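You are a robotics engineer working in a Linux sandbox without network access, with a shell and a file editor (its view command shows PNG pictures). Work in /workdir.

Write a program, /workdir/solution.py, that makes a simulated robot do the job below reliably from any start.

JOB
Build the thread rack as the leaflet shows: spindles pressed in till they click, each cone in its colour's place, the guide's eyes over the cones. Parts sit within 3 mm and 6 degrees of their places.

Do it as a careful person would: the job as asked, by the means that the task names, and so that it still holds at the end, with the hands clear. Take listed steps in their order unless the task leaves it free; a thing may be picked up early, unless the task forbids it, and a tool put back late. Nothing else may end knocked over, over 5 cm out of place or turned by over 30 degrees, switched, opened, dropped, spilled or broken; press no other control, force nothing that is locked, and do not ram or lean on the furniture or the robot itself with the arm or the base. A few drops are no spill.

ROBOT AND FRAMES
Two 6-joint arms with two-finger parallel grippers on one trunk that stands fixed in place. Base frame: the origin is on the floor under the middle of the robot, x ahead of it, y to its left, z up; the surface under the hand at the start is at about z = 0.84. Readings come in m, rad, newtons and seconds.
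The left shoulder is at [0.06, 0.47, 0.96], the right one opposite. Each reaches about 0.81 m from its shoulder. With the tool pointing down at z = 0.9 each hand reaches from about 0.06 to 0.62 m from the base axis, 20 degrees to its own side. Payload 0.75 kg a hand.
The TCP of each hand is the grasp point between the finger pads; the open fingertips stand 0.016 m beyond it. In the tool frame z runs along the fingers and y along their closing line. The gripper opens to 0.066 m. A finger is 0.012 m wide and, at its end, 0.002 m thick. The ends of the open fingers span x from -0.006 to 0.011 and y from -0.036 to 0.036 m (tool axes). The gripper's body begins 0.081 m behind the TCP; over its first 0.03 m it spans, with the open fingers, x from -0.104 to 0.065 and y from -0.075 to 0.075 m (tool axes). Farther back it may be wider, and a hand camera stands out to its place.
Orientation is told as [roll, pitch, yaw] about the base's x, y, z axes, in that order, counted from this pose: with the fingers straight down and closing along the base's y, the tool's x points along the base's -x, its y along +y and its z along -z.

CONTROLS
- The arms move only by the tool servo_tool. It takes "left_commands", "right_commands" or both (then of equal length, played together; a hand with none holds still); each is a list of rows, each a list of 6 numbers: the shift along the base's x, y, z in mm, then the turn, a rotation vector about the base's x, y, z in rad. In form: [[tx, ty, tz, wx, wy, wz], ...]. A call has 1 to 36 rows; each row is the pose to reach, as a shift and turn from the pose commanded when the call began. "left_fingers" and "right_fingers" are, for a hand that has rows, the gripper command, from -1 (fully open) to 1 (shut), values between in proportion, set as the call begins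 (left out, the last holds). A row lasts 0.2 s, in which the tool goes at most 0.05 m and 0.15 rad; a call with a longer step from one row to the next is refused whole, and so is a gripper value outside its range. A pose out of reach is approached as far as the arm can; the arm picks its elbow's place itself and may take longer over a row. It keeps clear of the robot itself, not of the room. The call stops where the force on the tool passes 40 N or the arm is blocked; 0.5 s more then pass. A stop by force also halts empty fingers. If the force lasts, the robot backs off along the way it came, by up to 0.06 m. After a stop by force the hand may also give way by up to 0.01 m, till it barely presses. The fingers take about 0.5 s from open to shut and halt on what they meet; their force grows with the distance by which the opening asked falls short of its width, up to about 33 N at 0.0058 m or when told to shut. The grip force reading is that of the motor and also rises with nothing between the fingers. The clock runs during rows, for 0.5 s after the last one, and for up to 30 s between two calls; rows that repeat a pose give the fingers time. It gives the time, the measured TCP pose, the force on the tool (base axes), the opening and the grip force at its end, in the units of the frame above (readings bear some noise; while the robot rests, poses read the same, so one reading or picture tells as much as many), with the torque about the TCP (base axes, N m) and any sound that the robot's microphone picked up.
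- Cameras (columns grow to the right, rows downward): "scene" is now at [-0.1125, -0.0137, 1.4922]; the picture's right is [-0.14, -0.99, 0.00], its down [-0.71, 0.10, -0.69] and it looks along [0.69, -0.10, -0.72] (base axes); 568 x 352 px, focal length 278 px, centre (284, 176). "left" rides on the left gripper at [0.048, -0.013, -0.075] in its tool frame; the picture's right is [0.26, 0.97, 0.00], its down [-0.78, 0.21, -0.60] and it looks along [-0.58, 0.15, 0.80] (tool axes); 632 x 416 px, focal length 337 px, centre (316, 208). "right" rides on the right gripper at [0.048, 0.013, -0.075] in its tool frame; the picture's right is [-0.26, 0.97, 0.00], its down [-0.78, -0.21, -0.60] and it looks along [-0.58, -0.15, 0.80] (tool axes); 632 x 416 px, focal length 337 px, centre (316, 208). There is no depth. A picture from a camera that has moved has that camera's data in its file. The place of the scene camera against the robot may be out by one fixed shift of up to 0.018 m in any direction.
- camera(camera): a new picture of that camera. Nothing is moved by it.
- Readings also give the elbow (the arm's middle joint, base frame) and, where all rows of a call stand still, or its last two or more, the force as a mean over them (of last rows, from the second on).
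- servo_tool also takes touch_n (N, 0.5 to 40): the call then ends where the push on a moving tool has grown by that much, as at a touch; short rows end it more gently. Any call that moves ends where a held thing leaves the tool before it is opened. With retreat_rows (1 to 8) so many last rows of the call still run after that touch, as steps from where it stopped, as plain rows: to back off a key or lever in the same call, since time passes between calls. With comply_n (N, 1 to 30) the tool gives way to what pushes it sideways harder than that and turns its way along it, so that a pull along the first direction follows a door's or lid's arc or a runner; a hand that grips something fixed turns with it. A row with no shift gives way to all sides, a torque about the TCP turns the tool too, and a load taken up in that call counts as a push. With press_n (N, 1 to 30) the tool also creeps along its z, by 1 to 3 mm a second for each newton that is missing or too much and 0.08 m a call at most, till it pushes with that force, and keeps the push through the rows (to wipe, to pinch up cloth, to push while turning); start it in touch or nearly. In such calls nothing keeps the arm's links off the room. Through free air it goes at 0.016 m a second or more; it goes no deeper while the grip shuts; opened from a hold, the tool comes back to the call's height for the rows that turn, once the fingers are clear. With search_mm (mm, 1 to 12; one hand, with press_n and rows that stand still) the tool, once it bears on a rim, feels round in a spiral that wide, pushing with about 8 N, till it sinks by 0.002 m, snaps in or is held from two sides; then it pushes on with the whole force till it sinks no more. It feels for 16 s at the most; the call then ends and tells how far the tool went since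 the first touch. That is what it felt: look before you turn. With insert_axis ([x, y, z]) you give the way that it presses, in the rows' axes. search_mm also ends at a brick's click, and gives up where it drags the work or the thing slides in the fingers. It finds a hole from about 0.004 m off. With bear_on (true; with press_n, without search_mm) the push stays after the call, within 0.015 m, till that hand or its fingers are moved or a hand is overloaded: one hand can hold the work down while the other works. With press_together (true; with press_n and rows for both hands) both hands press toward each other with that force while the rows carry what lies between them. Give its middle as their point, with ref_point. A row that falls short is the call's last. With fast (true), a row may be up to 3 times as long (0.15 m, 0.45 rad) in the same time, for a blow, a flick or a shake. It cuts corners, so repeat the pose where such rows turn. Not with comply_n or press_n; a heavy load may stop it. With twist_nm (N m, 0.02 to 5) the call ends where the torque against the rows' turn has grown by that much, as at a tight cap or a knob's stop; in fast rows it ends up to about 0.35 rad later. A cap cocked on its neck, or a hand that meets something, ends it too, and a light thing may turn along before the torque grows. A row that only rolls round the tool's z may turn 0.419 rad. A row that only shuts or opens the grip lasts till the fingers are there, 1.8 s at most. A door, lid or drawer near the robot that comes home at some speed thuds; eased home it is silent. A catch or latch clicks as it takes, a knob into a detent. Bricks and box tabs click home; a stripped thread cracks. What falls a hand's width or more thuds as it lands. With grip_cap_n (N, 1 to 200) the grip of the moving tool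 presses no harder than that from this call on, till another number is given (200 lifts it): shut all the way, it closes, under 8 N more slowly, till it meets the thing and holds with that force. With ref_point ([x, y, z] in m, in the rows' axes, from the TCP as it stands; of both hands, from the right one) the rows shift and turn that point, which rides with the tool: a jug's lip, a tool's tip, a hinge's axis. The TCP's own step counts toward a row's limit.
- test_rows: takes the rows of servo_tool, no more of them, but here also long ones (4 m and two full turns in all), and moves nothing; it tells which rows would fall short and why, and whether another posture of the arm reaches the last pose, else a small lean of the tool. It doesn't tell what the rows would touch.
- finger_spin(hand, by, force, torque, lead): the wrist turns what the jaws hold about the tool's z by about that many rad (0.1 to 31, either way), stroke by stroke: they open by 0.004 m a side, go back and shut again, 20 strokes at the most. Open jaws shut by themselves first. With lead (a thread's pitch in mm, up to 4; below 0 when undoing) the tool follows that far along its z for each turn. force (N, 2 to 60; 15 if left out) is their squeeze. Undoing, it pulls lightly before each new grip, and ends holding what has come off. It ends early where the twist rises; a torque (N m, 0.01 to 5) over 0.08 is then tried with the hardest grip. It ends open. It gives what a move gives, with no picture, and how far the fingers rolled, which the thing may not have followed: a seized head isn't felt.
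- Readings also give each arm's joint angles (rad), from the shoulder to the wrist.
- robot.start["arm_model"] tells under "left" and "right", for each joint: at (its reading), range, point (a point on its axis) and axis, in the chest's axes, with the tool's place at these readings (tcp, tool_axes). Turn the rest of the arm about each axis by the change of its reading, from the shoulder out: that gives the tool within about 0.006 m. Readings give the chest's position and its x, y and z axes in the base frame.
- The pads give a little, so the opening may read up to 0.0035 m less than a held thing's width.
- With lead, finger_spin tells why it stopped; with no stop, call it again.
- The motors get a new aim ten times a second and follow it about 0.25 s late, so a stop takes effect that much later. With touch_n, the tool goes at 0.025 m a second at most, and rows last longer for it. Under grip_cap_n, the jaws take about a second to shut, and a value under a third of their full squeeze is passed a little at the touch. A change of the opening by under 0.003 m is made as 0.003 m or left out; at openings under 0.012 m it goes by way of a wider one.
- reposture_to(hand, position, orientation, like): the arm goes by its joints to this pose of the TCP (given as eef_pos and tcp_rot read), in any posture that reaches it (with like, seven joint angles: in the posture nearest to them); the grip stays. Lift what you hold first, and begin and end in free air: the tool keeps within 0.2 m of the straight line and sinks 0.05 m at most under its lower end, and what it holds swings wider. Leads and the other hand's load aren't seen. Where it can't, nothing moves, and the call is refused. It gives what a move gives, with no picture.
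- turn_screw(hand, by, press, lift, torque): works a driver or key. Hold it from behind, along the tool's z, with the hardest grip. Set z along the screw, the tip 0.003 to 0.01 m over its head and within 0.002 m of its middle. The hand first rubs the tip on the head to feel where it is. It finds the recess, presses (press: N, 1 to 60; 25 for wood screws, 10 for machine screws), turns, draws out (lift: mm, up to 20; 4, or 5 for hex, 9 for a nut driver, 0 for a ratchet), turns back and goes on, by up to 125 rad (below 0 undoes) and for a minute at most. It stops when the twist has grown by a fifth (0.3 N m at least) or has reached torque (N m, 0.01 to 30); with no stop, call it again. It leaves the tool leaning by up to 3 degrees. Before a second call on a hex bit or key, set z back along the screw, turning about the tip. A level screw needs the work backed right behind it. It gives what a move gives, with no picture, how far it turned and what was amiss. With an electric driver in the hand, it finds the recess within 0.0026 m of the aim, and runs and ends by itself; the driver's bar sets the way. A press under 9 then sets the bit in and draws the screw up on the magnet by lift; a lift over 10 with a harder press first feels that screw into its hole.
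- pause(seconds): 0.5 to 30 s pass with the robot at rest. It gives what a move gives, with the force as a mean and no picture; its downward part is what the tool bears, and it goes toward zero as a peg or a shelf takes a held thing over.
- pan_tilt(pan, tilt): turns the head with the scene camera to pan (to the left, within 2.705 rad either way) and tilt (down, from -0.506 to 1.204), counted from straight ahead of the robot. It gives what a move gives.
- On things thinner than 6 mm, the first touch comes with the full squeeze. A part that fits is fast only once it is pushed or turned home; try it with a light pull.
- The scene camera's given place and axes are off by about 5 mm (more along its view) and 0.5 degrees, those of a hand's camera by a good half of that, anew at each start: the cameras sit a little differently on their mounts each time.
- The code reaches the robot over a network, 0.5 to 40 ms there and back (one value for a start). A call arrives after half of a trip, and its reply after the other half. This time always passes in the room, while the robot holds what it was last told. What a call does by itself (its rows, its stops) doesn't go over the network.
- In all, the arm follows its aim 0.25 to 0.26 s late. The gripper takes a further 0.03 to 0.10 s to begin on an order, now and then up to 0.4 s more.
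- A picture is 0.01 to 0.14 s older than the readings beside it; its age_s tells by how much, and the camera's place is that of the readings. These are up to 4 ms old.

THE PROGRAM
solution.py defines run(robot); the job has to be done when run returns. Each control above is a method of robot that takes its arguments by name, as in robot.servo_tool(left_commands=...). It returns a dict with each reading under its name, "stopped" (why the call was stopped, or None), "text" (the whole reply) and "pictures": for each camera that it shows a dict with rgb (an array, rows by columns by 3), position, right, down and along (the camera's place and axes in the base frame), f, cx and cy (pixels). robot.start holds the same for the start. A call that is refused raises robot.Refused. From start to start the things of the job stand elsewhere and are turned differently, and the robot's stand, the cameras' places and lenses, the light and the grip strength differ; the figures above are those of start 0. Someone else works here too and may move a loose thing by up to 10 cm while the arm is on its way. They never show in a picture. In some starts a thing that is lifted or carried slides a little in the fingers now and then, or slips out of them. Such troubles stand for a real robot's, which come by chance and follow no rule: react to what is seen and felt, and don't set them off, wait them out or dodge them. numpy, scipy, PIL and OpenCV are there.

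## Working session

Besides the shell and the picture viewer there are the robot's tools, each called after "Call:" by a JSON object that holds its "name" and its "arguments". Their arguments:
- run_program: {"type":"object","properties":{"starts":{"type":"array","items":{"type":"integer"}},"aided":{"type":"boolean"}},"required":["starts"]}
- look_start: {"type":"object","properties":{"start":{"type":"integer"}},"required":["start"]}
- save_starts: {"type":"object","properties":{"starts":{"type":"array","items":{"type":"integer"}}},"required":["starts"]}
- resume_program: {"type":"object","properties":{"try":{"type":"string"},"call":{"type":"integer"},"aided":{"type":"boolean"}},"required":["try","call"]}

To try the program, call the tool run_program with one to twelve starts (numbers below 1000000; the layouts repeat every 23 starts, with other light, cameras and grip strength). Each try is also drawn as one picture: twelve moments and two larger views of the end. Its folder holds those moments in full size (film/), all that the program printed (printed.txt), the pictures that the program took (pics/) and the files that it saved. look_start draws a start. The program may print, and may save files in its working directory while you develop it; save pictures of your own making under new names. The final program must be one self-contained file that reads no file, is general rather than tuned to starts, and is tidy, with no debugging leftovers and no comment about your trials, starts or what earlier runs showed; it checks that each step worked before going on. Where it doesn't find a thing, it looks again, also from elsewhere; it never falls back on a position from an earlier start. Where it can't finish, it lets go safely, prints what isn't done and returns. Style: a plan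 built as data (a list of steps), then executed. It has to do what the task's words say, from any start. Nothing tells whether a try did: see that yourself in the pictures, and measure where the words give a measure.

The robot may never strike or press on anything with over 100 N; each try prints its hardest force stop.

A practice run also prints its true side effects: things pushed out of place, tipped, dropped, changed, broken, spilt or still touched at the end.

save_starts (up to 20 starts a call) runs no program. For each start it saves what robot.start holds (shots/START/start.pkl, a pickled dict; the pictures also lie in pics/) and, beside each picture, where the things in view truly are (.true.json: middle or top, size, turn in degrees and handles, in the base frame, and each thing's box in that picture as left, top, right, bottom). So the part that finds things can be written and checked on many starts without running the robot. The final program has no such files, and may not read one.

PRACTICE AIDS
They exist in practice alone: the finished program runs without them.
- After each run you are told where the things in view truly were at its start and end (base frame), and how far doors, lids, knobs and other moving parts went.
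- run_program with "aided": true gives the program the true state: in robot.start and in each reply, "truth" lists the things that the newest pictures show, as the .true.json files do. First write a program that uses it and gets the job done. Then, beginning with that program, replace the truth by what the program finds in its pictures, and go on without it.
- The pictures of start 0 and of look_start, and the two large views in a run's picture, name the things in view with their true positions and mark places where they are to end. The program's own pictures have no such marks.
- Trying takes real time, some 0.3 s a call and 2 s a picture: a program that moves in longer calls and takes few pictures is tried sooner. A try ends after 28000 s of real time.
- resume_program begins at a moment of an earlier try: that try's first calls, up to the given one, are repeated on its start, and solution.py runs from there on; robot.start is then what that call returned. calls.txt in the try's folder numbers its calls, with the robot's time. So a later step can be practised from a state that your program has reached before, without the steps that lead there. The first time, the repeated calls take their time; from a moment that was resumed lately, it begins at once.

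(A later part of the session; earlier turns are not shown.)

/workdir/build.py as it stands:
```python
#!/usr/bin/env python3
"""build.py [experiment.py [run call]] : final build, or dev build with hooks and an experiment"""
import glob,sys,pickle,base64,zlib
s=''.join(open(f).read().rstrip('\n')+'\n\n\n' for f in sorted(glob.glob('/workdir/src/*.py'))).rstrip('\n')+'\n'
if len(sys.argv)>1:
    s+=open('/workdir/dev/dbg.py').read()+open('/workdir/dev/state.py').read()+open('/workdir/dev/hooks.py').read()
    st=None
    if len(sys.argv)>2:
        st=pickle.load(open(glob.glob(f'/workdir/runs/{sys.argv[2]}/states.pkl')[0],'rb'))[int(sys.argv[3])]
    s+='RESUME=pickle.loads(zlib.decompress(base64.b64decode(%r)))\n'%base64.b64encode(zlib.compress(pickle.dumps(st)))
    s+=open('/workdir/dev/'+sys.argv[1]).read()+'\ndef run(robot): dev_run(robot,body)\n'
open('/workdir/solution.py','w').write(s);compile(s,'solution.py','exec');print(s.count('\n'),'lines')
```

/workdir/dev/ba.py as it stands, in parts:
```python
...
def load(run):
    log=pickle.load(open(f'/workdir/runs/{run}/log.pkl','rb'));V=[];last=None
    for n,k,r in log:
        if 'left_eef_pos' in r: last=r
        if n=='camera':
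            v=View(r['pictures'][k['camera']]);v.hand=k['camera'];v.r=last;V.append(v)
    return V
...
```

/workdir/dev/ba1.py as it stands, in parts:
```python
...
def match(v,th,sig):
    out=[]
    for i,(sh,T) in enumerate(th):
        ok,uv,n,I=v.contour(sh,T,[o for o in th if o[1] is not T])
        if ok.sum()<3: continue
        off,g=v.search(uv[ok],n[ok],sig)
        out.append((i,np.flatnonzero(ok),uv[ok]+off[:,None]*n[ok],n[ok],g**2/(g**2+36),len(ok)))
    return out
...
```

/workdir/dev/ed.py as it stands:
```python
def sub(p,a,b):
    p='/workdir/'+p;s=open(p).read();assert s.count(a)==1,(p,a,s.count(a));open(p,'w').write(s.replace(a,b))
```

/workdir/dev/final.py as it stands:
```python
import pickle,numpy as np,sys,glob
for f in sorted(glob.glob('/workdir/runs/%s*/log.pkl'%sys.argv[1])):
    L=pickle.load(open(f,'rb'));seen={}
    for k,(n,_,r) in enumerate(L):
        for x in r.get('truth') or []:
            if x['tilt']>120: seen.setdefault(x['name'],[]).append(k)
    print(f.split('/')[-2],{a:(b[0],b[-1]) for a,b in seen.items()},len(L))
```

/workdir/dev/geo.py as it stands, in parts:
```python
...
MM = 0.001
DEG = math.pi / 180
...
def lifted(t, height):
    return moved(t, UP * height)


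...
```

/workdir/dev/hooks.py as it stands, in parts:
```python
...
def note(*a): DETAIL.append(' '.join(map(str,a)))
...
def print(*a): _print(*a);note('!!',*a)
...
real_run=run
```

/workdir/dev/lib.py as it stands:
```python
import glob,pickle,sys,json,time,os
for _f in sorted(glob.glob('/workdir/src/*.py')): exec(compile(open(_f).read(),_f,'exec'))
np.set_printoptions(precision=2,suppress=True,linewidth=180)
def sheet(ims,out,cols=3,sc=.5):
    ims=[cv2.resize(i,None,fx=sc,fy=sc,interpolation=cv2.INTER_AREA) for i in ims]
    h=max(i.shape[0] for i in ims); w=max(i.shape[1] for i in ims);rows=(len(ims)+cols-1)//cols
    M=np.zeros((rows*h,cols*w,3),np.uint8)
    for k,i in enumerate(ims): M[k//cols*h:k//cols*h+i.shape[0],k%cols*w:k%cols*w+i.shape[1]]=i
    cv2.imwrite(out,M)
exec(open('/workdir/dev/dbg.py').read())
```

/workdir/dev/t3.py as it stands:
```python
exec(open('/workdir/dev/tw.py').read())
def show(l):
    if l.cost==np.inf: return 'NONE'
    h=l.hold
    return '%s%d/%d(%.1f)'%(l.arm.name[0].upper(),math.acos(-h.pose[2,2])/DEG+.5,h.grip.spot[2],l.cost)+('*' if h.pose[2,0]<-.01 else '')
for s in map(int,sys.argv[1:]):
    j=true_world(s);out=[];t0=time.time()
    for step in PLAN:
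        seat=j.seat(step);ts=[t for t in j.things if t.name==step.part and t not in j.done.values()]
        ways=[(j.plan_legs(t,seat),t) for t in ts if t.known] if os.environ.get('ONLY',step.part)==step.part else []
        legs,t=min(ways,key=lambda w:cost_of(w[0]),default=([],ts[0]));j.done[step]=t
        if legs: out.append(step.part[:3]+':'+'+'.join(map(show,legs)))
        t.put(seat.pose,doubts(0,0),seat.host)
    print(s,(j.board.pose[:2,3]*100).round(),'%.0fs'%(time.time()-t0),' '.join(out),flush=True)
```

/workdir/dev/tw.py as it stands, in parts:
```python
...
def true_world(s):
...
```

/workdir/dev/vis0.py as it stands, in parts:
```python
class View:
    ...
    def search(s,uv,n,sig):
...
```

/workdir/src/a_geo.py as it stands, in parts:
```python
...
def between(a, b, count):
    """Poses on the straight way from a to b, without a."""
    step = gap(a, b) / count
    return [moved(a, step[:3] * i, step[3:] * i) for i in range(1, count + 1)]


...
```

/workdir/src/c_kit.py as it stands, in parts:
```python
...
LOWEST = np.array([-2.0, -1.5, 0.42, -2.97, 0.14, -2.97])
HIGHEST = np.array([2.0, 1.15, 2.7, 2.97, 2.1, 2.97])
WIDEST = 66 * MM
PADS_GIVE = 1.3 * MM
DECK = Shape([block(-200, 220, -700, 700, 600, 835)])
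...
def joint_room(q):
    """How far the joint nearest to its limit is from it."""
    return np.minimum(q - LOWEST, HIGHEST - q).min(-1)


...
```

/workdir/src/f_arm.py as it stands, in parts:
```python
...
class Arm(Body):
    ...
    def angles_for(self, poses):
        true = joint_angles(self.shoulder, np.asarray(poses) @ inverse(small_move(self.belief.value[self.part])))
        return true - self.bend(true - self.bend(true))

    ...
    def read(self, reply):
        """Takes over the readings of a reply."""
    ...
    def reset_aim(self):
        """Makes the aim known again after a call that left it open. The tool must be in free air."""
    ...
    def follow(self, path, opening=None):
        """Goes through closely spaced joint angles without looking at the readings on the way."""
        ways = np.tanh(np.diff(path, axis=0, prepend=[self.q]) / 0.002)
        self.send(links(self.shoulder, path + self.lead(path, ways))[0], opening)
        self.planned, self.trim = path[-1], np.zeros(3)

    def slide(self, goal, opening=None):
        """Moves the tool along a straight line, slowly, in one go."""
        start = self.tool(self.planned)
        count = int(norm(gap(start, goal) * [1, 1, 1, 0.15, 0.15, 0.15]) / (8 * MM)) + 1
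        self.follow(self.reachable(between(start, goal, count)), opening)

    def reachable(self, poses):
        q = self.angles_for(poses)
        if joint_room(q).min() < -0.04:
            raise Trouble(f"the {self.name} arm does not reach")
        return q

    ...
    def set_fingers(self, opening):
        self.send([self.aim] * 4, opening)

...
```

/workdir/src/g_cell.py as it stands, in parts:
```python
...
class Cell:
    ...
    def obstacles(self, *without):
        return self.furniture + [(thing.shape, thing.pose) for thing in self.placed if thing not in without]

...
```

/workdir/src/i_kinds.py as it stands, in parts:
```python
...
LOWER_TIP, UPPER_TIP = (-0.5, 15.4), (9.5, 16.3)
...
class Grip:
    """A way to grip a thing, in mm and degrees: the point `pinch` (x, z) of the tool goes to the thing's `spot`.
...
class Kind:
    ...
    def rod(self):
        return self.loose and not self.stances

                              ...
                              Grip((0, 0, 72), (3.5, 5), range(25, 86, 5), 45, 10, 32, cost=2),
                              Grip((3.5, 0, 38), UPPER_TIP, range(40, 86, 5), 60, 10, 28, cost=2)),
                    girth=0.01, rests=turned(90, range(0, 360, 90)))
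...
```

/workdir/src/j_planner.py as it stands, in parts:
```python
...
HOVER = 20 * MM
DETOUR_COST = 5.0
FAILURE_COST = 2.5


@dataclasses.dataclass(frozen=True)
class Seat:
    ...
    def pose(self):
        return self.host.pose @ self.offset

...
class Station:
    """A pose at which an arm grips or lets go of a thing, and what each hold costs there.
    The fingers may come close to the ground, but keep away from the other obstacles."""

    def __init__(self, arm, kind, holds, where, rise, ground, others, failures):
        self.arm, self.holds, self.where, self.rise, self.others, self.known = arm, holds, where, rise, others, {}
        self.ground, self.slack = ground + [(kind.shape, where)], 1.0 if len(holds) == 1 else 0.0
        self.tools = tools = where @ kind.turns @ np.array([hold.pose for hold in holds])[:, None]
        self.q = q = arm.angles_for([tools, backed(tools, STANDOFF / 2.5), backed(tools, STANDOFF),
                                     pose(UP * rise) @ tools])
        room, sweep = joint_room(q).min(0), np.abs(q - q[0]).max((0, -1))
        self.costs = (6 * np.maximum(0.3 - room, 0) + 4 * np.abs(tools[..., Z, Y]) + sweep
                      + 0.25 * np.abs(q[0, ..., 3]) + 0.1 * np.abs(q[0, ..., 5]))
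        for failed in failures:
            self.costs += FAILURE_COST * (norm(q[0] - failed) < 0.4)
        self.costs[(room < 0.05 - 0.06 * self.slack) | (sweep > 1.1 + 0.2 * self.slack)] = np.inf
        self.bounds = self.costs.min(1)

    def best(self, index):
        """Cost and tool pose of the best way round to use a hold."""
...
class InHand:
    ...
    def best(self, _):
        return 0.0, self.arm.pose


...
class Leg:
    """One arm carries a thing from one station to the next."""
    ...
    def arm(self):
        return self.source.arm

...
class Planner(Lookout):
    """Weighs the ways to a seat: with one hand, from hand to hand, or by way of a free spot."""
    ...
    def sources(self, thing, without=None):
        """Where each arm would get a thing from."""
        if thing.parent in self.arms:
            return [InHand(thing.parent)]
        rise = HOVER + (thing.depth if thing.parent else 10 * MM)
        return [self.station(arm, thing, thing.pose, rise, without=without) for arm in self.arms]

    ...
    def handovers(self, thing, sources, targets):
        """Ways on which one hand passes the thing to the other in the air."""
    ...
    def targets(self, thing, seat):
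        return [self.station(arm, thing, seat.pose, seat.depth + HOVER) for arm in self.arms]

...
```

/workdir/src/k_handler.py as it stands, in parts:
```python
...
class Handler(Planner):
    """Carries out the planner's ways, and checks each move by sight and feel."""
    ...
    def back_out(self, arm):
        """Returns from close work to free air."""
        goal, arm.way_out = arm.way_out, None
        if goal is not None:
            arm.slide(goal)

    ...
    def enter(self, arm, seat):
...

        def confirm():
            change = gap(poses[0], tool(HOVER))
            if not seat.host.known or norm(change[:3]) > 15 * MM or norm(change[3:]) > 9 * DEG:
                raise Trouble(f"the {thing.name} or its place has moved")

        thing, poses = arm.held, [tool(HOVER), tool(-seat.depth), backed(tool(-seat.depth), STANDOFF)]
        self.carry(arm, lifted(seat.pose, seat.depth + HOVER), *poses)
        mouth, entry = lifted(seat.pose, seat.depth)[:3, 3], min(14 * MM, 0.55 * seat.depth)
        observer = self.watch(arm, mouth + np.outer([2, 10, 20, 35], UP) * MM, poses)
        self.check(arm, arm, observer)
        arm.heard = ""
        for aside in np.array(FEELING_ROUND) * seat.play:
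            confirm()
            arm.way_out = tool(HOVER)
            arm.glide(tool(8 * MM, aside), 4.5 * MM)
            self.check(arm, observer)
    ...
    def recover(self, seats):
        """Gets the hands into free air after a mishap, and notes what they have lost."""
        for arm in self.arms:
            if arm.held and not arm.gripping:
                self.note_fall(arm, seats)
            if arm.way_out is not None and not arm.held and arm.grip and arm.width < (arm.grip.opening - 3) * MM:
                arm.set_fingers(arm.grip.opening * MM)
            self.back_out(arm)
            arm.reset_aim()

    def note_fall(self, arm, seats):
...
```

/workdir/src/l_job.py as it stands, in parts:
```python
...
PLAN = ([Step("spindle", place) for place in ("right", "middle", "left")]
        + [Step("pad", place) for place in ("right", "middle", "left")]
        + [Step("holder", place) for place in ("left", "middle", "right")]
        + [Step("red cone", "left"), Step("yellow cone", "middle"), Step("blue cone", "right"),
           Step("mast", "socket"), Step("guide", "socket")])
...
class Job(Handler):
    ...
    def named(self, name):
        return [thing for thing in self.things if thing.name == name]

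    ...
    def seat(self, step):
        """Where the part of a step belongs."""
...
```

```bash
cd /workdir && cat > dev/elbow.py <<'E'
import pickle,sys,glob,re,os,numpy as np
rows=[]
for d in sorted(sum((glob.glob('/workdir/runs/%s_*'%a) for a in sys.argv[1:]),[])):
    if not os.path.exists(d+'/looks.pkl'): continue
    try: K=pickle.load(open(d+'/looks.pkl','rb'))
    except Exception: continue
    cur=None;part=''
    for l in open(d+'/detail.txt'):
        m=re.match(r'  > plan_legs #\d+ \S+ (.*)',l)
        if m: part=m[1]
        if l.startswith('  > watch'): cur=dict(run=d[-11:],part=part,miss=[],q=None,looks=0)
        if cur is None: continue
        m=re.match(r'#(\d+) look',l)
        if m: last=int(m[1]);cur['looks']+=1
        m=re.match(r'      step (.) z \S+ miss \[(.*?)\]',l)
        if m:
            cur['miss'].append([float(x) for x in m[2].split()])
            if last in K: cur['q']=K[last][1]['a'][m[1]=='r'][0]
        if l.startswith(('  > enter','!!')):
            if cur['q'] is not None: rows.append(cur)
            cur=None
R=np.array([[r['q'][2],np.sqrt(np.mean(np.square(r['miss'])[:,2])),np.sqrt(np.mean(np.square(r['miss'])[:,:2].sum(1))),len(r['miss'])] for r in rows])
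for lo,hi in zip([0,.55,.65,.75,.85,1,1.2,1.5,1.8],[.55,.65,.75,.85,1,1.2,1.5,1.8,3]):
    s=(R[:,0]>=lo)&(R[:,0]<hi)
    if s.any(): print(lo,hi,s.sum(),R[s,1:].mean(0).round(2),'retries',(R[s,3]>20).sum())
for r,x in zip(rows,R):
    if x[0]<.75 or x[3]>20: print(r['run'],r['part'],x.round(2))
E
python3 dev/elbow.py 029 030 031 033 034
```

```text
0 0.55 8 [ 4.78  1.05 19.38] retries 2
0.55 0.65 17 [ 3.47  0.92 20.06] retries 2
0.65 0.75 27 [ 2.92  0.96 14.3 ] retries 2
0.75 0.85 113 [ 2.39  0.84 13.28] retries 4
0.85 1 173 [ 2.03  0.88 13.62] retries 10
1 1.2 159 [ 1.57  0.93 14.1 ] retries 11
1.2 1.5 47 [ 1.29  1.05 16.4 ] retries 7
1.5 1.8 41 [ 1.01  0.9  13.93] retries 5
1.8 3 4 [ 0.79  0.73 11.75] retries 0
030_start30 spindle R45/36(0.5) [ 1.32  2.33  1.26 51.  ]
030_start30 pad L43/5(3.4) [ 0.61  3.8   0.75 13.  ]
030_start30 holder R48/21(2.3) [ 0.6   2.5   0.81 11.  ]
030_start31 pad L45/5(3.1) [ 0.65  3.86  0.97 13.  ]
030_start35 pad L49/5(2.5) [ 0.59  1.97  0.97 24.  ]
030_start37 spindle R46/36(0.5) [ 1.27  1.26  1.18 23.  ]
030_start37 pad L45/5(3.5) [ 0.61  3.43  0.86 14.  ]
030_start37 pad L34/5(0.7) [ 0.96  3.08  1.1  24.  ]
030_start38 pad L50/5(4.4) [ 0.5   3.73  0.61 10.  ]
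030_start39 pad L49/5(4.2) [ 0.52  5.78  0.93 14.  ]
030_start39 holder R36/21(0.8) [ 0.75  3.26  0.93 10.  ]
030_start40 pad R19/5(1.3) [ 1.04  2.17  1.17 24.  ]
030_start40 pad L45/5(0.3)* [ 1.01  2.42  0.94 24.  ]
030_start41 spindle R45/36(0.5) [ 1.66  2.48  1.41 51.  ]
030_start44 pad R21/5(0.9) [ 0.87  1.8   1.47 26.  ]
030_start45 pad L33/5(0.7) [ 1.07  2.24  1.72 26.  ]
031_start37 spindle L45/36(0.8) [ 0.91  2.73  1.38 28.  ]
031_start37 pad L46/5(3.1) [ 0.64  3.28  1.15 16.  ]
031_start38 pad L50/5(4.3) [ 0.5   4.99  1.11 14.  ]
031_start38 mast R70/170(0.6) [ 0.86  3.21  1.05 41.  ]
031_start41 pad L50/5(4.5) [ 0.6   3.89  0.68 14.  ]
031_start41 guide R51/13(0.9) [ 0.73  2.59  0.8  11.  ]
031_start43 pad L44/5(4.2) [ 0.73  2.92  0.46 13.  ]
031_start47 pad L45/5(1.6) [ 0.73  3.38  0.76 13.  ]
031_start47 mast L91/170(3.4) [  0.58   6.87   1.13 114.  ]
031_start47 mast L95/185(3.4) [ 0.47  6.29  1.2  26.  ]
031_start47 guide R65/16(1.3)* [ 0.71  1.94  0.96 14.  ]
031_start49 pad L51/5(4.0)* [ 0.66  2.35  0.61 13.  ]
031_start49 holder R48/21(2.6) [ 0.63  2.27  0.91 13.  ]
031_start49 mast R75/170(0.7) [ 0.73  3.06  1.12 15.  ]
031_start50 spindle L45/54(2.3) [ 0.46  4.65  1.17 10.  ]
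031_start50 pad L60/5(3.6)* [ 0.9   3.78  0.9  50.  ]
031_start50 red cone R65/62(3.1) [ 0.71  3.45  1.16 13.  ]
031_start50 mast L85/170(1.8) [ 0.64  2.29  0.88 13.  ]
031_start50 guide L89/16(1.4) [ 0.71  4.35  0.72 11.  ]
031_start56 spindle R44/36(0.5) [ 1.11  4.76  1.31 91.  ]
031_start56 spindle L49/38(0.7) [ 1.2   3.49 11.52 66.  ]
031_start56 spindle L58/38(3.9) [  1.18   2.66  10.94 140.  ]
031_start57 pad L46/5(1.7) [ 0.69  3.58  0.87 28.  ]
031_start57 guide R65/16(1.0)* [ 0.74  1.96  0.76 11.  ]
031_start59 pad L40/5(1.2) [ 0.83  2.58  0.71 27.  ]
031_start65 pad L45/5(2.0) [ 0.65  3.43  0.69 13.  ]
033_start48 spindle R44/36(0.5) [ 1.01  2.48  1.3  26.  ]
033_start48 spindle L45/36(1.4) [ 0.73  2.86  1.1  11.  ]
033_start48 pad R31/5(1.3) [ 1.2   2.12  0.83 30.  ]
033_start48 guide R70/16(1.0) [ 1.25  3.41  1.78 31.  ]
033_start51 spindle L44/36(0.5) [ 1.14  2.68  1.27 27.  ]
033_start51 pad L31/5(1.0) [ 0.87  2.47  0.82 30.  ]
033_start53 spindle R45/36(0.6) [ 1.38  2.69  1.5  61.  ]
033_start53 pad R52/5(6.5) [ 1.66  1.73  1.33 28.  ]
033_start53 pad L45/5(3.2) [ 0.66  4.71  0.93 16.  ]
033_start53 holder R48/21(2.4) [ 0.6   3.93  0.9  13.  ]
033_start53 mast R75/170(0.8) [ 0.8   3.15  0.86 27.  ]
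033_start54 spindle L39/36(0.5) [ 0.96  3.06  1.65 25.  ]
033_start54 pad L44/5(3.5) [ 0.64  3.5   0.81 13.  ]
033_start54 mast R65/170(1.9) [ 0.61  2.33  1.11 17.  ]
033_start55 spindle L44/36(0.5) [ 1.15  2.89  1.35 28.  ]
033_start55 holder R36/21(0.9) [ 0.74  2.98  0.62 12.  ]
033_start56 pad R35/5(1.2) [ 1.28  2.04  1.09 29.  ]
033_start62 spindle R45/36(0.5) [ 1.15  2.43  1.25 25.  ]
033_start62 mast R71/185(0.7) [ 0.77  3.19  1.16 49.  ]
033_start62 guide R50/13(1.3) [ 0.71  1.45  1.3  11.  ]
033_start63 spindle L39/36(0.8) [ 0.83  2.48  1.18 26.  ]
033_start67 mast R70/170(0.7) [ 0.98  3.38  1.36 36.  ]
033_start68 spindle R44/36(0.5) [ 1.17  2.15  1.65 26.  ]
033_start75 spindle R45/36(0.6) [ 1.67  0.96  1.   23.  ]
033_start75 pad L51/5(4.9) [ 0.62  4.12  0.73 14.  ]
033_start75 holder R35/21(1.0) [ 0.75  3.61  0.68 14.  ]
034_start60 spindle R45/36(0.6) [ 0.92  2.68  0.84 24.  ]
034_start60 pad L46/5(3.2) [ 0.65  3.6   0.73 14.  ]
034_start60 red cone R60/62(0.9) [ 0.75  1.96  0.99 13.  ]
034_start60 guide R80/16(1.3) [ 0.74  4.11  1.07 11.  ]
034_start61 pad R46/5(1.6) [ 1.62  1.59  0.89 27.  ]
034_start61 pad L50/5(4.5) [ 0.6   3.49  0.78 14.  ]
034_start64 pad L50/5(4.7) [ 0.52  4.33  1.21 13.  ]
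034_start64 pad L31/5(1.0) [ 0.74  2.88  1.28 14.  ]
034_start64 guide R50/13(1.1) [ 0.69  2.38  1.3  14.  ]
034_start66 pad L45/5(3.2) [ 0.65  1.78  0.87 14.  ]
034_start66 mast R81/170(0.8) [ 0.73  2.12  0.78 14.  ]
034_start69 spindle R45/36(0.5) [ 1.67  1.43  0.96 27.  ]
034_start69 spindle L44/36(0.5) [ 1.13  2.26  1.3  26.  ]
034_start69 pad L31/5(1.2) [ 0.74  2.96  1.02 14.  ]
034_start70 mast L90/170(2.9) [ 0.52  3.35  0.75 15.  ]
034_start71 spindle L42/36(1.7) [ 0.57  4.36  1.73 11.  ]
034_start71 pad L46/5(1.5) [ 0.65  3.12  1.06 12.  ]
034_start73 spindle L45/54(2.1) [ 0.53  5.13  1.4  53.  ]
034_start77 mast R69/185(1.5) [ 0.66  2.14  1.4  17.  ]
034_start81 pad L50/5(2.6) [ 0.73  3.04  1.28 34.  ]
034_start98 mast R70/185(0.6) [ 0.86  3.46  1.06 28.  ]
```

```bash
cd /workdir && sed -n 110,150p src/c_kit.py; cat dev/ed.py; sed -n 80,120p dev/hooks.py; for s in 98 66 77 91 60 61 69 70 71 81; do ./ov.py 034_start$s | cut -c1-200 | awk '{n=gsub(/rf[0-9]mm[0-9.]+/,""); print}' | grep -E "##|\[[a-z]|\?|search|clear|set_do|rf[0-9][0-9]|\+[7-9][0-9]/|\+1[0-9][0-9]/"; done
```

```text
    return tool, axes, np.stack([zero + shoulder, elbow, wrist, tool[..., :3, 3]], -2)


def joint_angles(shoulder, tool):
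    """Joint angles for tool poses (..., 4, 4), elbow up; a pose out of reach gets a straight arm."""
    wrist = tool[..., :3, 3] - HAND * tool[..., :3, Z] - shoulder
    upper, crook, span = norm(UPPER_ARM), math.atan2(UPPER_ARM[X], UPPER_ARM[Z]), norm(wrist)
    bend = np.arccos(np.clip((span ** 2 - upper ** 2 - FOREARM ** 2) / (2 * upper * FOREARM), -1, 1))
    rise = np.arcsin(wrist[..., Z] / span) + np.arctan2(FOREARM * np.sin(bend), upper + FOREARM * np.cos(bend))
    waist = np.arctan2(wrist[..., Y], wrist[..., X])
    m = np.swapaxes(rot(Z, waist) @ rot(Y, bend - rise), -1, -2) @ tool[..., :3, :3] @ WRIST_TO_TOOL.T
    return np.stack([waist, math.pi / 2 - crook - rise, bend + crook, np.arctan2(m[..., 1, 0], -m[..., 2, 0]),
                     np.arccos(np.clip(m[..., 0, 0], -1, 1)), np.arctan2(m[..., 0, 1], m[..., 0, 2])], -1)


def joint_twists(shoulder, q):
    """Shift (of the origin) and turn that one radian of each joint gives: (..., 6 joints, 6)."""
    _, axes, points = links(shoulder, q)
    return np.concatenate([np.cross(points[..., [0, 0, 1, 2, 2, 2], :], axes), axes], -1)


def weight_torques(shoulder, q):
    """Torque of the arm's own weight about each joint, in N m."""
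    tool, _, points = links(shoulder, q)
    middles = np.stack([0.32 * points[..., 0, :] + 0.68 * points[..., 1, :], points[..., 1:3, :].mean(-2),
                        tool[..., :3, :] @ np.array([-0.008, 0, -0.11, 1])], -2)
    carried = np.array([[0, 0, 0], [1, 1, 1], [0, 1, 1], [0, 0, 1], [0, 0, 1], [0, 0, 1]]) * [7.8, 7.4, 6.4]
    twists, moments = joint_twists(shoulder, q), carried @ middles
    return twists[..., 4] * moments[..., X] - twists[..., 3] * moments[..., Y] - twists[..., Z] * carried.sum(1)


def joint_room(q):
    """How far the joint nearest to its limit is from it."""
    return np.minimum(q - LOWEST, HIGHEST - q).min(-1)


def grip_axes(azimuth, tilt):
    """The tool's axes with level fingers and the camera on top, leaning from straight down by tilt."""
    return rot(Z, azimuth) @ rot(Y, -tilt) @ np.diag([1.0, -1.0, -1.0])


def sub(p,a,b):
    p='/workdir/'+p;s=open(p).read();assert s.count(a)==1,(p,a,s.count(a));open(p,'w').write(s.replace(a,b))
_print=print
def print(*a): _print(*a);note('!!',*a)
_carry_out=Job.carry_out
def carry_out(self,step):
    if step in self.done: return
    _carry_out(self,step);mark(self,'%s %s %s'%(step.part,step.place,gap(self.seat(step).pose,self.done[step].pose)[:3]*1000))
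Job.carry_out=carry_out
_survey=Job.survey
def survey(self):
    if RESUME: return load_state(self,RESUME[1])
    _survey(self);mark(self,'surveyed')
Job.survey=survey
real_run=run
## 034_start98
  293 pad middle +78/16 L30/5 set_do L0/5 
  735 mast socket +84/18 L70/90 rf15mm0.95 L68/90 hand_o
## 034_start66
  237 pad right +80/16 L0/5 set_do L0/5  
  381 pad left +85/16 L35/5 set_do clear_ L35/5
  782 mast socket +98/20 L65/185  set_do L80/90 L80/90 hand_o
  868 guide socket +86/20 R45/13 set_do L35/2 L36/2 hand_o   [ 0.9 0.5 -0. ]
## 034_start77
  251 pad right +82/16 L0/5 set_do L0/5
  333 pad middle +82/18 L50/5*?moved L50/5 set_do clear_ L50/5 
  394 pad left +61/13 search L35/5
  770 mast socket +83/16 L65/185 set_do R70/185
  852 guide socket +82/20 R45/13 set_do L35/2 L36/2 hand_o [ 0.7 0.3 -0. ]
## 034_start91
  238 pad right +84/16 L30/5 set_do L30/5
  315 pad middle +77/16 L25/5 set_do L50/5
## 034_start60
  259 pad right +82/16 L25/5 set_do L30/5
  816 guide socket +89/22 search R45/13 set_do L35/2 L36/2 hand_o  [ 0.6 -0. -0. ]
## 034_start61
  119 spindle middle +51/11 R55/54 rf11mm0.74 20s
  174 spindle left +55/14 L40/36 rf34mm0.49 rf17mm0.53 [the spindle or its place has moved] recove 14s
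  640 blue cone +47/11 R50/62 rf29mm0.92 
## 034_start69
  268 pad right +79/16 L30/5 set_do L30/5
  342 pad middle +74/16 L30/5 set_do L30/5
## 034_start70
  235 pad right +85/16 L25/5 set_do R25/5
## 034_start71
  684 mast socket +72/15 L70/90 L70/90 hand_o
## 034_start81
  349 pad left +77/14 L50/5 
```

```bash
cd /workdir && python3 dev/rel.py 034 2>&1 | tail -30; python3 dev/final.py 034 2>&1 | tail -14
```

```text
034_start60 787 l g [-240.  -25.   10.] t1 y-1 m [-1.  0.  0.] t0  ->  g [-240.  -25.   10.] t1 y-1 m [-1.  0.  0.] t0  [ 2. -1. -2.]
034_start60 813 r g [-0.  0.  2.] t1 y0 m [-1.  0.  0.] t0  ->  g [-0.  0.  0.] t3 y0 m [-1.  0.  0.] t0  [ -8. -11.  -2.]
034_start61 752 r g [0. 1. 3.] t1 y0 m [0. 1. 0.] t0  ->  g [-2.  0.  0.] t4 y0 m [-1.  0.  0.] t1  [-0. -1. -2.]
034_start61 769 r g [2. 1. 5.] t0 y0 m [0. 1. 0.] t0  ->  g [-0.  1.  0.] t3 y0 m [0. 1. 0.] t0  [2. 2. 1.]
034_start64 725 r g [0. 0. 3.] t1 y0 m [1. 0. 0.] t0  ->  g [0. 0. 0.] t3 y0 m [0. 0. 0.] t0  [8. 7. 3.]
034_start66 834 l g [-236.  -20.    9.] t1 y0 m [0. 0. 0.] t0  ->  g [-236.  -19.    9.] t1 y0 m [0. 0. 0.] t0  [ 2. -2. -1.]
034_start66 865 r g [0. 0. 3.] t1 y0 m [0. 0. 0.] t0  ->  g [-0.  0.  0.] t4 y0 m [-1.  0.  0.] t0  [2. 2. 0.]
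034_start69 815 r g [-0.  1.  3.] t1 y-1 m [-1.  1.  0.] t0  ->  g [-0.  0.  0.] t3 y0 m [0. 1. 0.] t0  [-8. -9. -3.]
034_start70 746 r g [2. 1. 3.] t1 y0 m [0. 1. 0.] t0  ->  g [-0.  0.  0.] t3 y0 m [0. 1. 0.] t0  [ 9. 11.  3.]
034_start71 730 r g [ 0. -1.  4.] t2 y0 m [0. 0. 0.] t0  ->  g [-0. -1.  0.] t3 y0 m [0. 0. 0.] t0  [-8. -7. -4.]
034_start77 820 l g [-230.  -25.    7.] t1 y0 m [0. 0. 0.] t0  ->  g [-230.  -25.    7.] t1 y0 m [0. 0. 0.] t0  [ 2. -2. -1.]
034_start77 849 r g [2. 0. 5.] t1 y0 m [1. 0. 0.] t0  ->  g [0. 0. 0.] t3 y0 m [0. 0. 0.] t0  [3. 4. 0.]
034_start81 764 r g [0. 1. 4.] t1 y1 m [0. 0. 0.] t0  ->  g [-0.  0.  0.] t3 y1 m [0. 0. 0.] t0  [2. 2. 1.]
034_start91 772 r g [2. 1. 4.] t1 y0 m [0. 0. 0.] t0  ->  g [0. 0. 1.] t2 y0 m [0. 0. 0.] t0  [5. 5. 3.]
034_start98 780 r g [0. 1. 4.] t0 y-1 m [0. 0. 0.] t0  ->  g [-0.  0.  0.] t3 y0 m [-1.  0.  0.] t0  [2. 2. 0.]
034_start60 {} 819
034_start61 {} 775
034_start64 {} 731
034_start66 {} 872
034_start69 {} 821
034_start70 {} 752
034_start71 {} 737
Traceback (most recent call last):
  File "/workdir/dev/final.py", line 6, in <module>
    if x['tilt']>120: seen.setdefault(x['name'],[]).append(k)
       ~^^^^^^^^
KeyError: 'tilt'
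```

```bash
cd /workdir && cat > /tmp/e1.py <<'E'
exec(open('/workdir/dev/ed.py').read())
sub('src/j_planner.py','''                      + 0.25 * np.abs(q[0, ..., 3]) + 0.1 * np.abs(q[0, ..., 5]))
''','''                      + 0.25 * np.abs(q[0, ..., 3]) + 0.1 * np.abs(q[0, ..., 5]))
        if kind.rod and rise > HOVER:
            self.costs += 25 * np.maximum(STEADY_ELBOW - q[0, ..., 2], 0)
''')
sub('src/j_planner.py','''FAILURE_COST = 2.5
''','''FAILURE_COST = 2.5
STEADY_ELBOW = 0.65
''')
sub('src/j_planner.py','''    The fingers may come close to the ground, but keep away from the other obstacles."""''','''    The fingers may come close to the ground, but keep away from the other obstacles.
    A stretched arm moves too roughly for the close fit of a rod."""''')
sub('src/i_kinds.py','''                              Grip((3.5, 0, 38), UPPER_TIP, range(40, 86, 5), 60, 10, 28, cost=2)),''','''                              Grip((3.5, 0, 38), UPPER_TIP, range(40, 86, 5), 60, 10, 28, cost=2),
                              Grip((0, 0, 75), (3.5, 7), range(45, 86, 10), 65, 10, 28, gives=True)),''')
sub('src/f_arm.py','''        """Moves the tool along a straight line, slowly, in one go."""''','''        """Moves the tool along a straight line, or as near it as the joints go, slowly, in one go."""''')
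sub('src/f_arm.py','''        self.follow(self.reachable(between(start, goal, count)), opening)
''','''        self.follow(np.clip(self.angles_for(between(start, goal, count)), LOWEST - SPARE, HIGHEST + SPARE))
''')
sub('src/f_arm.py','def slide(self, goal, opening=None):','def slide(self, goal):')
sub('src/f_arm.py','if joint_room(q).min() < -0.04:','if joint_room(q).min() < -SPARE:')
sub('src/c_kit.py','''HIGHEST = np.array([2.0, 1.15, 2.7, 2.97, 2.1, 2.97])
''','''HIGHEST = np.array([2.0, 1.15, 2.7, 2.97, 2.1, 2.97])
SPARE = 0.04
''')
sub('src/k_handler.py','''        mouth, entry = lifted''','''        self.failures[arm].append(arm.q)
        mouth, entry = lifted''')
sub('src/k_handler.py','''            if arm.way_out is not None and not arm.held and arm.grip and arm.width < (arm.grip.opening - 3) * MM:
                arm.set_fingers(arm.grip.opening * MM)
            self.back_out(arm)
            arm.reset_aim()
''','''            with contextlib.suppress(Trouble):
                if arm.way_out is not None and not arm.held and arm.grip and arm.width < (arm.grip.opening - 3) * MM:
                    arm.set_fingers(arm.grip.opening * MM)
                self.back_out(arm)
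            arm.reset_aim()
''')
E
python3 /tmp/e1.py; grep -n "slide(" src/*.py | grep -v view; cd dev; export OMP_NUM_THREADS=1 OPENBLAS_NUM_THREADS=1; (ONLY=spindle python3 t3.py 0 1 2 3 4 12 13 > /tmp/t3a.txt 2>&1 & ONLY=mast python3 t3.py 0 1 2 3 4 12 13 > /tmp/t3b.txt 2>&1; wait); cat /tmp/t3a.txt /tmp/t3b.txt
```

```text
src/e_vision.py:182:    def slide(self, pixels, normals, reach, slack=0):
src/f_arm.py:134:    def slide(self, goal):
src/k_handler.py:36:                arm.slide(backed(thing.pose @ hold, distance))
src/k_handler.py:70:            arm.slide(goal)
0 [46. -9.] 6s spi:R45/36(1.0) spi:R45/36(1.0) spi:L40/36(1.1)
1 [46. -4.] 30s spi:R45/36(1.1) spi:L45/36(1.0) spi:L40/36(1.0)
2 [ 51. -14.] 3s spi:R40/36(1.0) spi:R45/36(1.0) spi:L45/36(2.0)
3 [51. -4.] 28s spi:R45/36(1.6) spi:L45/36(1.5) spi:L40/36(1.1)
4 [51.  1.] 5s spi:L50/54(3.7) spi:L45/36(1.0) spi:L40/36(1.0)
12 [ 46. -19.] 2s spi:R45/36(0.9) spi:R45/36(0.9) spi:R40/36(1.1)
13 [ 46. -14.] 4s spi:R45/36(0.9) spi:R45/36(1.0) spi:L40/36(1.3)
0 [46. -9.] 2s mas:L70/90(1.1)+R70/170(1.2)
1 [46. -4.] 0s mas:L95/185(6.1)
2 [ 51. -14.] 2s mas:L70/90(1.1)+R70/185(1.3)
3 [51. -4.] 2s mas:L70/90(1.1)+R80/185(1.7)
4 [51.  1.] 0s mas:L85/170(3.1)
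12 [ 46. -19.] 2s mas:L70/90(1.2)+R70/170(1.2)
13 [ 46. -14.] 2s mas:L70/90(1.1)+R70/170(1.2)
```

```bash
cd /workdir && F='s/ (boa|red|yel|blu|hol|gui|fin|pad|bas|mas)[0-9]+\/[0-9]+(\[[^]]*\])?//g'; awk '/== call 119/,/== call 174/' runs/034_start61/detail.txt | grep -v "^      step" | sed -E "$F" | cut -c1-200; awk '/== call 251/,/== call 394/' runs/034_start77/detail.txt | grep -v "^      step" | sed -E 's/ (boa|red|yel|blu|hol|gui|fin|spi|bas)[0-9]+\/[0-9]+(\[[^]]*\])?//g' | cut -c1-200
```

```text
== call 119 t=246 spindle middle [ 0.  0. -0.]
#120 look head 22.9s spi93/26[0 3 0] LOST: guide
  > plan_legs #120 0.8s spindle L40/36(1.1)
#123 look left 22.6s spi62/89[0 3 0] LOST: guide
#125 look left 13.4s spi65/106[0 3 0] LOST: guide
  > grasp #133 103.9s True spindle w 8.6 F 33
#137 look left 18.7s spi40/108[0 3 15] LOST: guide
  > refit_held 34mm/1deg [0  4 -18] 034mm0.49
  > plan_legs #137 0.0s spindle L40/36(0.6)
  > watch #140 16.9s right
#141 look left 22.9s spi45/32[1 3 0] spi44/79[1  3 -18] LOST: guide
  > refit_held 17mm/1deg [0 3 -2] 017mm0.53
#142 look right 33.3s spi66/48[1 3 0] spi80/101[1 3 0] spi80/48[2 3 0] 
!! spindle, left: the spindle or its place has moved
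  > recover #144 7.3s 
#145 look head 3.8s spi92/24[1 3 0] 
  > plan_legs #145 0.1s spindle L39/36(0.5)
  > watch #147 5.6s right
#148 look left 4.2s spi74/19[1 3 0] spi60/102[1 3 0] spi54/97[0 2 -1] 
#149 look right 10.7s spi72/46[1 3 0] spi85/93[1 3 0] spi88/45[1 3 1] 
#154 look right 3.0s spi74/50[1 3 0] spi81/98[1 3 0] spi94/47[0 3 1] 
#164 look left 2.8s spi78/47[1 3 0] spi57/95[0 3 2] 
#165 look right 23.8s spi73/44[1 3 0] spi81/96[1 3 0] spi90/23[0 3 2] 
  > enter #165 104.0s rel [-0.4  0.2  5.8] tilt [ 0.3  1.3 -0. ] sd [0.4 0.4 1. ]
  > push #167 6.1s 8 [-0.8  1.6  2.7] F [-2.3  5.3  1.9] 
  > push #168 6.1s 11 [-0.8  1.5  2.5] F [ 4.3 -4.6  7.4] 
   #169 servo_tool {} heard: snap
  > push #169 5.8s 14 [-1.   1.3  1.8] F [1.4 0.1 7.3] snap
  > push #170 5.1s 4 [-1.   1.3  1.9] F [-0.6  1.6 -0.1] snap
#173 look right 1.6s spi67/47[1 3 0] spi82/96[1 3 0] spi87/90[0 3 0] 
#174 look left 12.5s spi75/23[1 3 0] spi68/112[1 3 0] spi49/110[0 3 0] 
  > leave_in_seat #174 21.1s 
== call 174 t=392 spindle left [-0.   0.1  0. ]
== call 251 t=526 pad right [ 0.5 -0.1 -0.1]
#252 look head 28.4s pad95/13[-5 5 0] mas70/28[-9 6 0] 
  > plan_legs #252 1.0s pad L45/5(4.4)
  > plan_legs #252 13.4s pad L50/5(11.9)*
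#254 look left 4.7s pad70/142[-10  6 -1] 
#256 look left 11.5s pad17/136 LOST: pad
  > grasp #257 49.2s False pad w 65.8 F 0
  > plan_legs #257 6.0s pad L0/5(inf)
  > plan_legs #257 0.2s pad L50/5(4.6)
#259 look left 7.3s pad18/84 pad90/45[-5 5 1] mas80/200[-10  6  0] LOST: pad
#261 look left 7.3s pad25/47 pad90/60[-5 5 0] mas92/198[-10  6  0] LOST: pad
  > grasp #266 54.9s True mast w 11.3 F 25
#271 look left 7.0s pad91/75[-5 6 0] mas96/89[-10  5  0] LOST: pad
#275 look left 9.2s pad85/42[-5 6 0] mas82/94[-7 5 1] LOST: pad
#283 look left 22.2s pad91/87[-5 6 1] mas81/205[-7 6 0] LOST: pad
  > set_down #283 87.3s 
  > clear_the_way #283 164.1s 
  > plan_legs #283 1.0s pad L50/5(4.3)
#286 look left 10.2s pad80/142[-9 7 0] LOST: pad
#288 look left 4.9s pad67/138[-9 7 -1] LOST: pad
  > grasp #293 49.0s True pad w 51.3 F 24
#297 look left 14.4s pad76/122[-9 7 0] LOST: pad
  > plan_legs #297 0.1s pad L51/5(3.8)
  > watch #302 26.5s right
#303 look left 32.2s pad92/16[-5 6 0] pad77/122[-6 6 1] mas81/112[-7 6 0] LOST: pad
#304 look right 57.6s pad89/88[-5 6 0] pad83/114[-6 6 -1] mas89/126[-7 5 0] LOST: pad
#308 look right 8.8s pad90/88[-5 6 1] pad87/113[-6 6 1] mas89/113[-7 5 0] LOST: pad
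#319 look left 31.6s pad86/30[-5 6 0] pad77/108[-6 6 1] mas91/79[-7 5 0] LOST: pad guide
#320 look right 108.7s pad90/89[-5 6 0] pad72/103[-6 5 2] mas90/105[-7 5 0] LOST: pad guide
  > refit_held 1mm/1deg [-6 5 1] 01mm0.87
  > enter #320 362.7s rel [-0.2  0.2 59.5] tilt [-0.6 -1.9  0. ] sd [0.3 0.5 1.3]
#332 look right 7.4s pad91/89[-5 6 1] pad91/119[-7 5 0] mas90/102[-7 5 0] LOST: pad
#333 look left 28.2s pad78/124[-5 6 0] pad90/89[-7 5 0] mas93/76[-7 5 0] LOST: pad
  > leave_in_seat #333 44.7s 
== call 333 t=772 pad middle [ 0.   0.2 -0.5]
#334 look head 28.0s pad95/36[-5 6 0] mas95/18[-7 6 0] LOST: pad
#337 look head 3.0s pad94/52[-12  7  1] pad95/45[-5 6 1] pad93/44[-7 5 0] mas95/86[-7 6 0] 
  > search #337 23.3s 
#339 look left 0.7s pad88/133[-12  7  0] 
  > plan_legs #339 0.2s pad L35/5(1.3)
#344 look left 1.7s pad83/136[-10  1  1] 
#346 look left 1.5s pad70/109[-10  1  1] 
  > grasp #354 44.5s True pad w 51.3 F 25
#358 look left 0.8s pad79/98[-10  3  0] 
  > plan_legs #358 0.0s pad L35/5(0.6)
  > watch #363 10.9s right
#364 look left 18.9s pad74/98[-7 6 0] pad85/116[-5 6 1] pad89/51[-7 5 0] mas80/104[-7 6 0] 
#365 look right 25.8s pad80/81[-7 5 0] pad89/105[-5 6 0] pad94/98[-7 5 0] mas94/163[-7 5 0] 
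#369 look right 4.9s pad91/77[-7 6 1] pad89/105[-5 6 0] pad92/103[-7 5 0] mas94/163[-7 5 0] 
#380 look left 20.2s pad78/87[-7 5 0] pad80/92[-5 6 0] pad89/68[-7 5 0] mas80/99[-7 5 0] 
#381 look right 44.1s pad94/69[-8 5 1] pad88/103[-5 6 0] pad93/107[-7 5 0] mas94/140[-7 5 0] 
  > enter #381 198.0s rel [-0.6 -1.  58.5] tilt [-0.1 -0.4  0. ] sd [0.6 1.1 1.5]
#393 look right 9.9s pad95/111[-8 5 0] pad91/103[-5 6 0] pad93/108[-7 6 0] mas95/123[-7 5 0] 
#394 look left 23.5s pad92/112[-8 5 0] pad51/39[-5 6 0] pad85/122[-7 5 0] mas80/128[-7 5 0] 
  > leave_in_seat #394 39.7s 
== call 394 t=922 pad left [ 0.5  0.  -0.1]
```

```bash
cd /workdir && cat > /tmp/e1.py <<'E'
exec(open('/workdir/dev/ed.py').read())
sub('src/j_planner.py','STEADY_ELBOW - q[0, ..., 2], 0)','STEADY_ELBOW - q[3, ..., 2], 0)')
sub('dev/t3.py',"+('*' if h.pose[2,0]<-.01 else '')","+('*' if h.pose[2,0]<-.01 else '')+(' e%.2f,%.2f'%tuple(l.arm.angles_for(lifted(l.target.best(l.index)[1],r))[2] for r in(0,l.target.rise)) if os.environ.get('ONLY') else '')")
E
python3 /tmp/e1.py; cd dev; export OMP_NUM_THREADS=1 OPENBLAS_NUM_THREADS=1; (ONLY=spindle python3 t3.py 0 1 2 3 4 12 13 > /tmp/t3a.txt 2>&1 & ONLY=mast python3 t3.py 0 1 2 3 4 12 13 > /tmp/t3b.txt 2>&1; wait); cat /tmp/t3a.txt /tmp/t3b.txt
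```

```text
0 [46. -9.] 4s spi:R45/36(1.0) e1.70,1.66 spi:R45/36(1.0) e1.00,0.96 spi:L40/36(1.1) e1.03,0.97
1 [46. -4.] 29s spi:R45/36(1.1) e1.51,1.47 spi:L45/36(1.0) e1.01,0.97 spi:L40/36(1.0) e1.05,0.99
2 [ 51. -14.] 3s spi:R40/36(1.0) e1.13,1.08 spi:R45/36(1.0) e1.07,1.02 spi:L45/36(2.0) e0.76,0.69
3 [51. -4.] 32s spi:R45/36(1.6) e1.32,1.28 spi:L45/36(1.5) e0.87,0.81 spi:L40/36(1.1) e0.96,0.90
4 [51.  1.] 6s spi:L55/72(3.8) e0.83,0.76 spi:L45/36(1.0) e1.16,1.12 spi:L40/36(1.0) e1.11,1.06
12 [ 46. -19.] 2s spi:R45/36(0.9) e1.27,1.24 spi:R45/36(0.9) e1.21,1.17 spi:R40/36(1.1) e1.08,1.03
13 [ 46. -14.] 4s spi:R45/36(0.9) e1.74,1.70 spi:R45/36(1.0) e1.12,1.08 spi:L40/36(1.3) e0.90,0.84
0 [46. -9.] 2s mas:L70/90(1.1) e0.86,0.86+R70/170(1.2) e0.98,0.86
1 [46. -4.] 1s mas:L70/90(1.1) e0.86,0.86+R70/185(1.2) e1.01,0.88
2 [ 51. -14.] 2s mas:L70/90(1.1) e0.86,0.86+R70/185(1.3) e1.29,1.19
3 [51. -4.] 2s mas:L70/90(1.1) e0.86,0.86+R80/185(1.7) e0.87,0.74
4 [51.  1.] 0s mas:L85/170(3.4) e0.76,0.65
12 [ 46. -19.] 2s mas:L70/90(1.2) e0.86,0.86+R70/170(1.2) e1.18,1.07
13 [ 46. -14.] 2s mas:L70/90(1.1) e0.86,0.86+R70/170(1.2) e1.10,0.99
```

```bash
cd /workdir && cat > dev/x9.py <<'E'
# spindles by way of a handover
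_pl=Planner.plan_legs
def plan_legs(self,thing,seat,without=None):
    if thing.parent not in self.arms or not getattr(thing,'passed',False):
        ways=list(self.handovers(thing,self.sources(thing),self.targets(thing,seat)))
        if ways and min(map(cost_of,ways))<np.inf:
            w=min(ways,key=cost_of);note('  > plan_legs #0 0s forced','+'.join(map(show,w)));return w
        if thing.parent not in self.arms: return [Leg(99.,None,None,0)]
    return _pl(self,thing,seat,without)
Planner.plan_legs=plan_legs
_ho=Handler.hand_over
def hand_over(self,giver,where,seat):
    t=giver.held;_ho(self,giver,where,seat);t.passed=True
Handler.hand_over=hand_over
def body(robot):
    del PLAN[2:]
    real_run(robot)
E
cat > /tmp/q3.py <<'E'
exec(open('/workdir/dev/tw.py').read())
def show(l):
    if l.cost==np.inf: return 'NONE'
    h=l.hold
    return '%s%d/%d(%.1f)'%(l.arm.name[0].upper(),math.acos(-h.pose[2,2])/DEG+.5,h.grip.spot[2],l.cost)+('*' if h.pose[2,0]<-.01 else '')
for s in (4,3):
    j=true_world(s);seat=j.seat(PLAN[0])
    for t in j.named('spindle'):
        t0=time.time();ways=sorted(j.handovers(t,j.sources(t),j.targets(t,seat)),key=cost_of)
        print(s,'%.1fs'%(time.time()-t0),['+'.join(map(show,w)) for w in ways[:3]])
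E
cd dev; export OMP_NUM_THREADS=1 OPENBLAS_NUM_THREADS=1; python3 /tmp/q3.py; cat > /tmp/q4.py <<'E'
import glob,re,numpy as np
n=0
for f in sorted(glob.glob('/workdir/runs/0[23]*/detail.txt')):
    s=open(f).read()
    if 'rack is built' not in s or '== call' not in s: continue
    i=s.find('mast socket');tail=s[max(s.rfind('blue cone right',0,i),0):];n+=1
    bad=[]
    for l in tail.split('\n'):
        if ' look ' not in l: continue
        b=re.search(r'bas\d+/\d+\[(.*?)\]',l)
        if not b: continue
        b=np.array(b[1].split(),int)
        for m in re.finditer(r'(pad|red|yel|blu)(\d+)/(\d+)\[(.*?)\]',l):
            e=np.array(m[4].split(),int)-b
            if np.abs(e[:2]).max()>4: bad.append(m[0])
    if bad: print(f[-24:-11],len(bad),bad[-3:])
print(n,'runs')
E
python3 /tmp/q4.py
```

```text
4 53.8s ['L65/75(1.0)+R45/36(3.4)', 'L65/75(1.0)+R45/36(3.4)', 'L65/75(1.0)+R45/36(3.4)']
4 26.7s ['L55/75(1.2)+R45/36(3.5)', 'L55/75(1.2)+R45/36(3.5)', 'L55/75(1.3)+R45/36(3.5)']
4 29.5s ['L45/75(1.9)+R45/36(3.5)', 'L45/75(1.9)+R45/36(3.5)', 'L45/75(1.9)+R45/36(3.5)']
3 39.7s ['L65/75(1.0)+R45/36(3.4)', 'L65/75(1.0)+R45/36(3.4)', 'L65/75(1.1)+R45/36(3.5)']
3 38.1s ['L65/75(1.3)+R45/36(3.4)', 'L65/75(1.3)+R45/36(3.4)', 'L65/75(1.3)+R45/36(3.5)']
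3 21.9s ['L45/75(1.9)+R45/36(3.5)', 'L45/75(1.9)+R45/36(3.5)', 'L45/75(1.9)+R45/36(3.5)']
s/034_start64 2 ['pad54/32[5 10 7]', 'pad56/29[-5 14 8]']
46 runs
```

```bash
cd /workdir && ./build.py x9.py
```

```text
2585 lines
```

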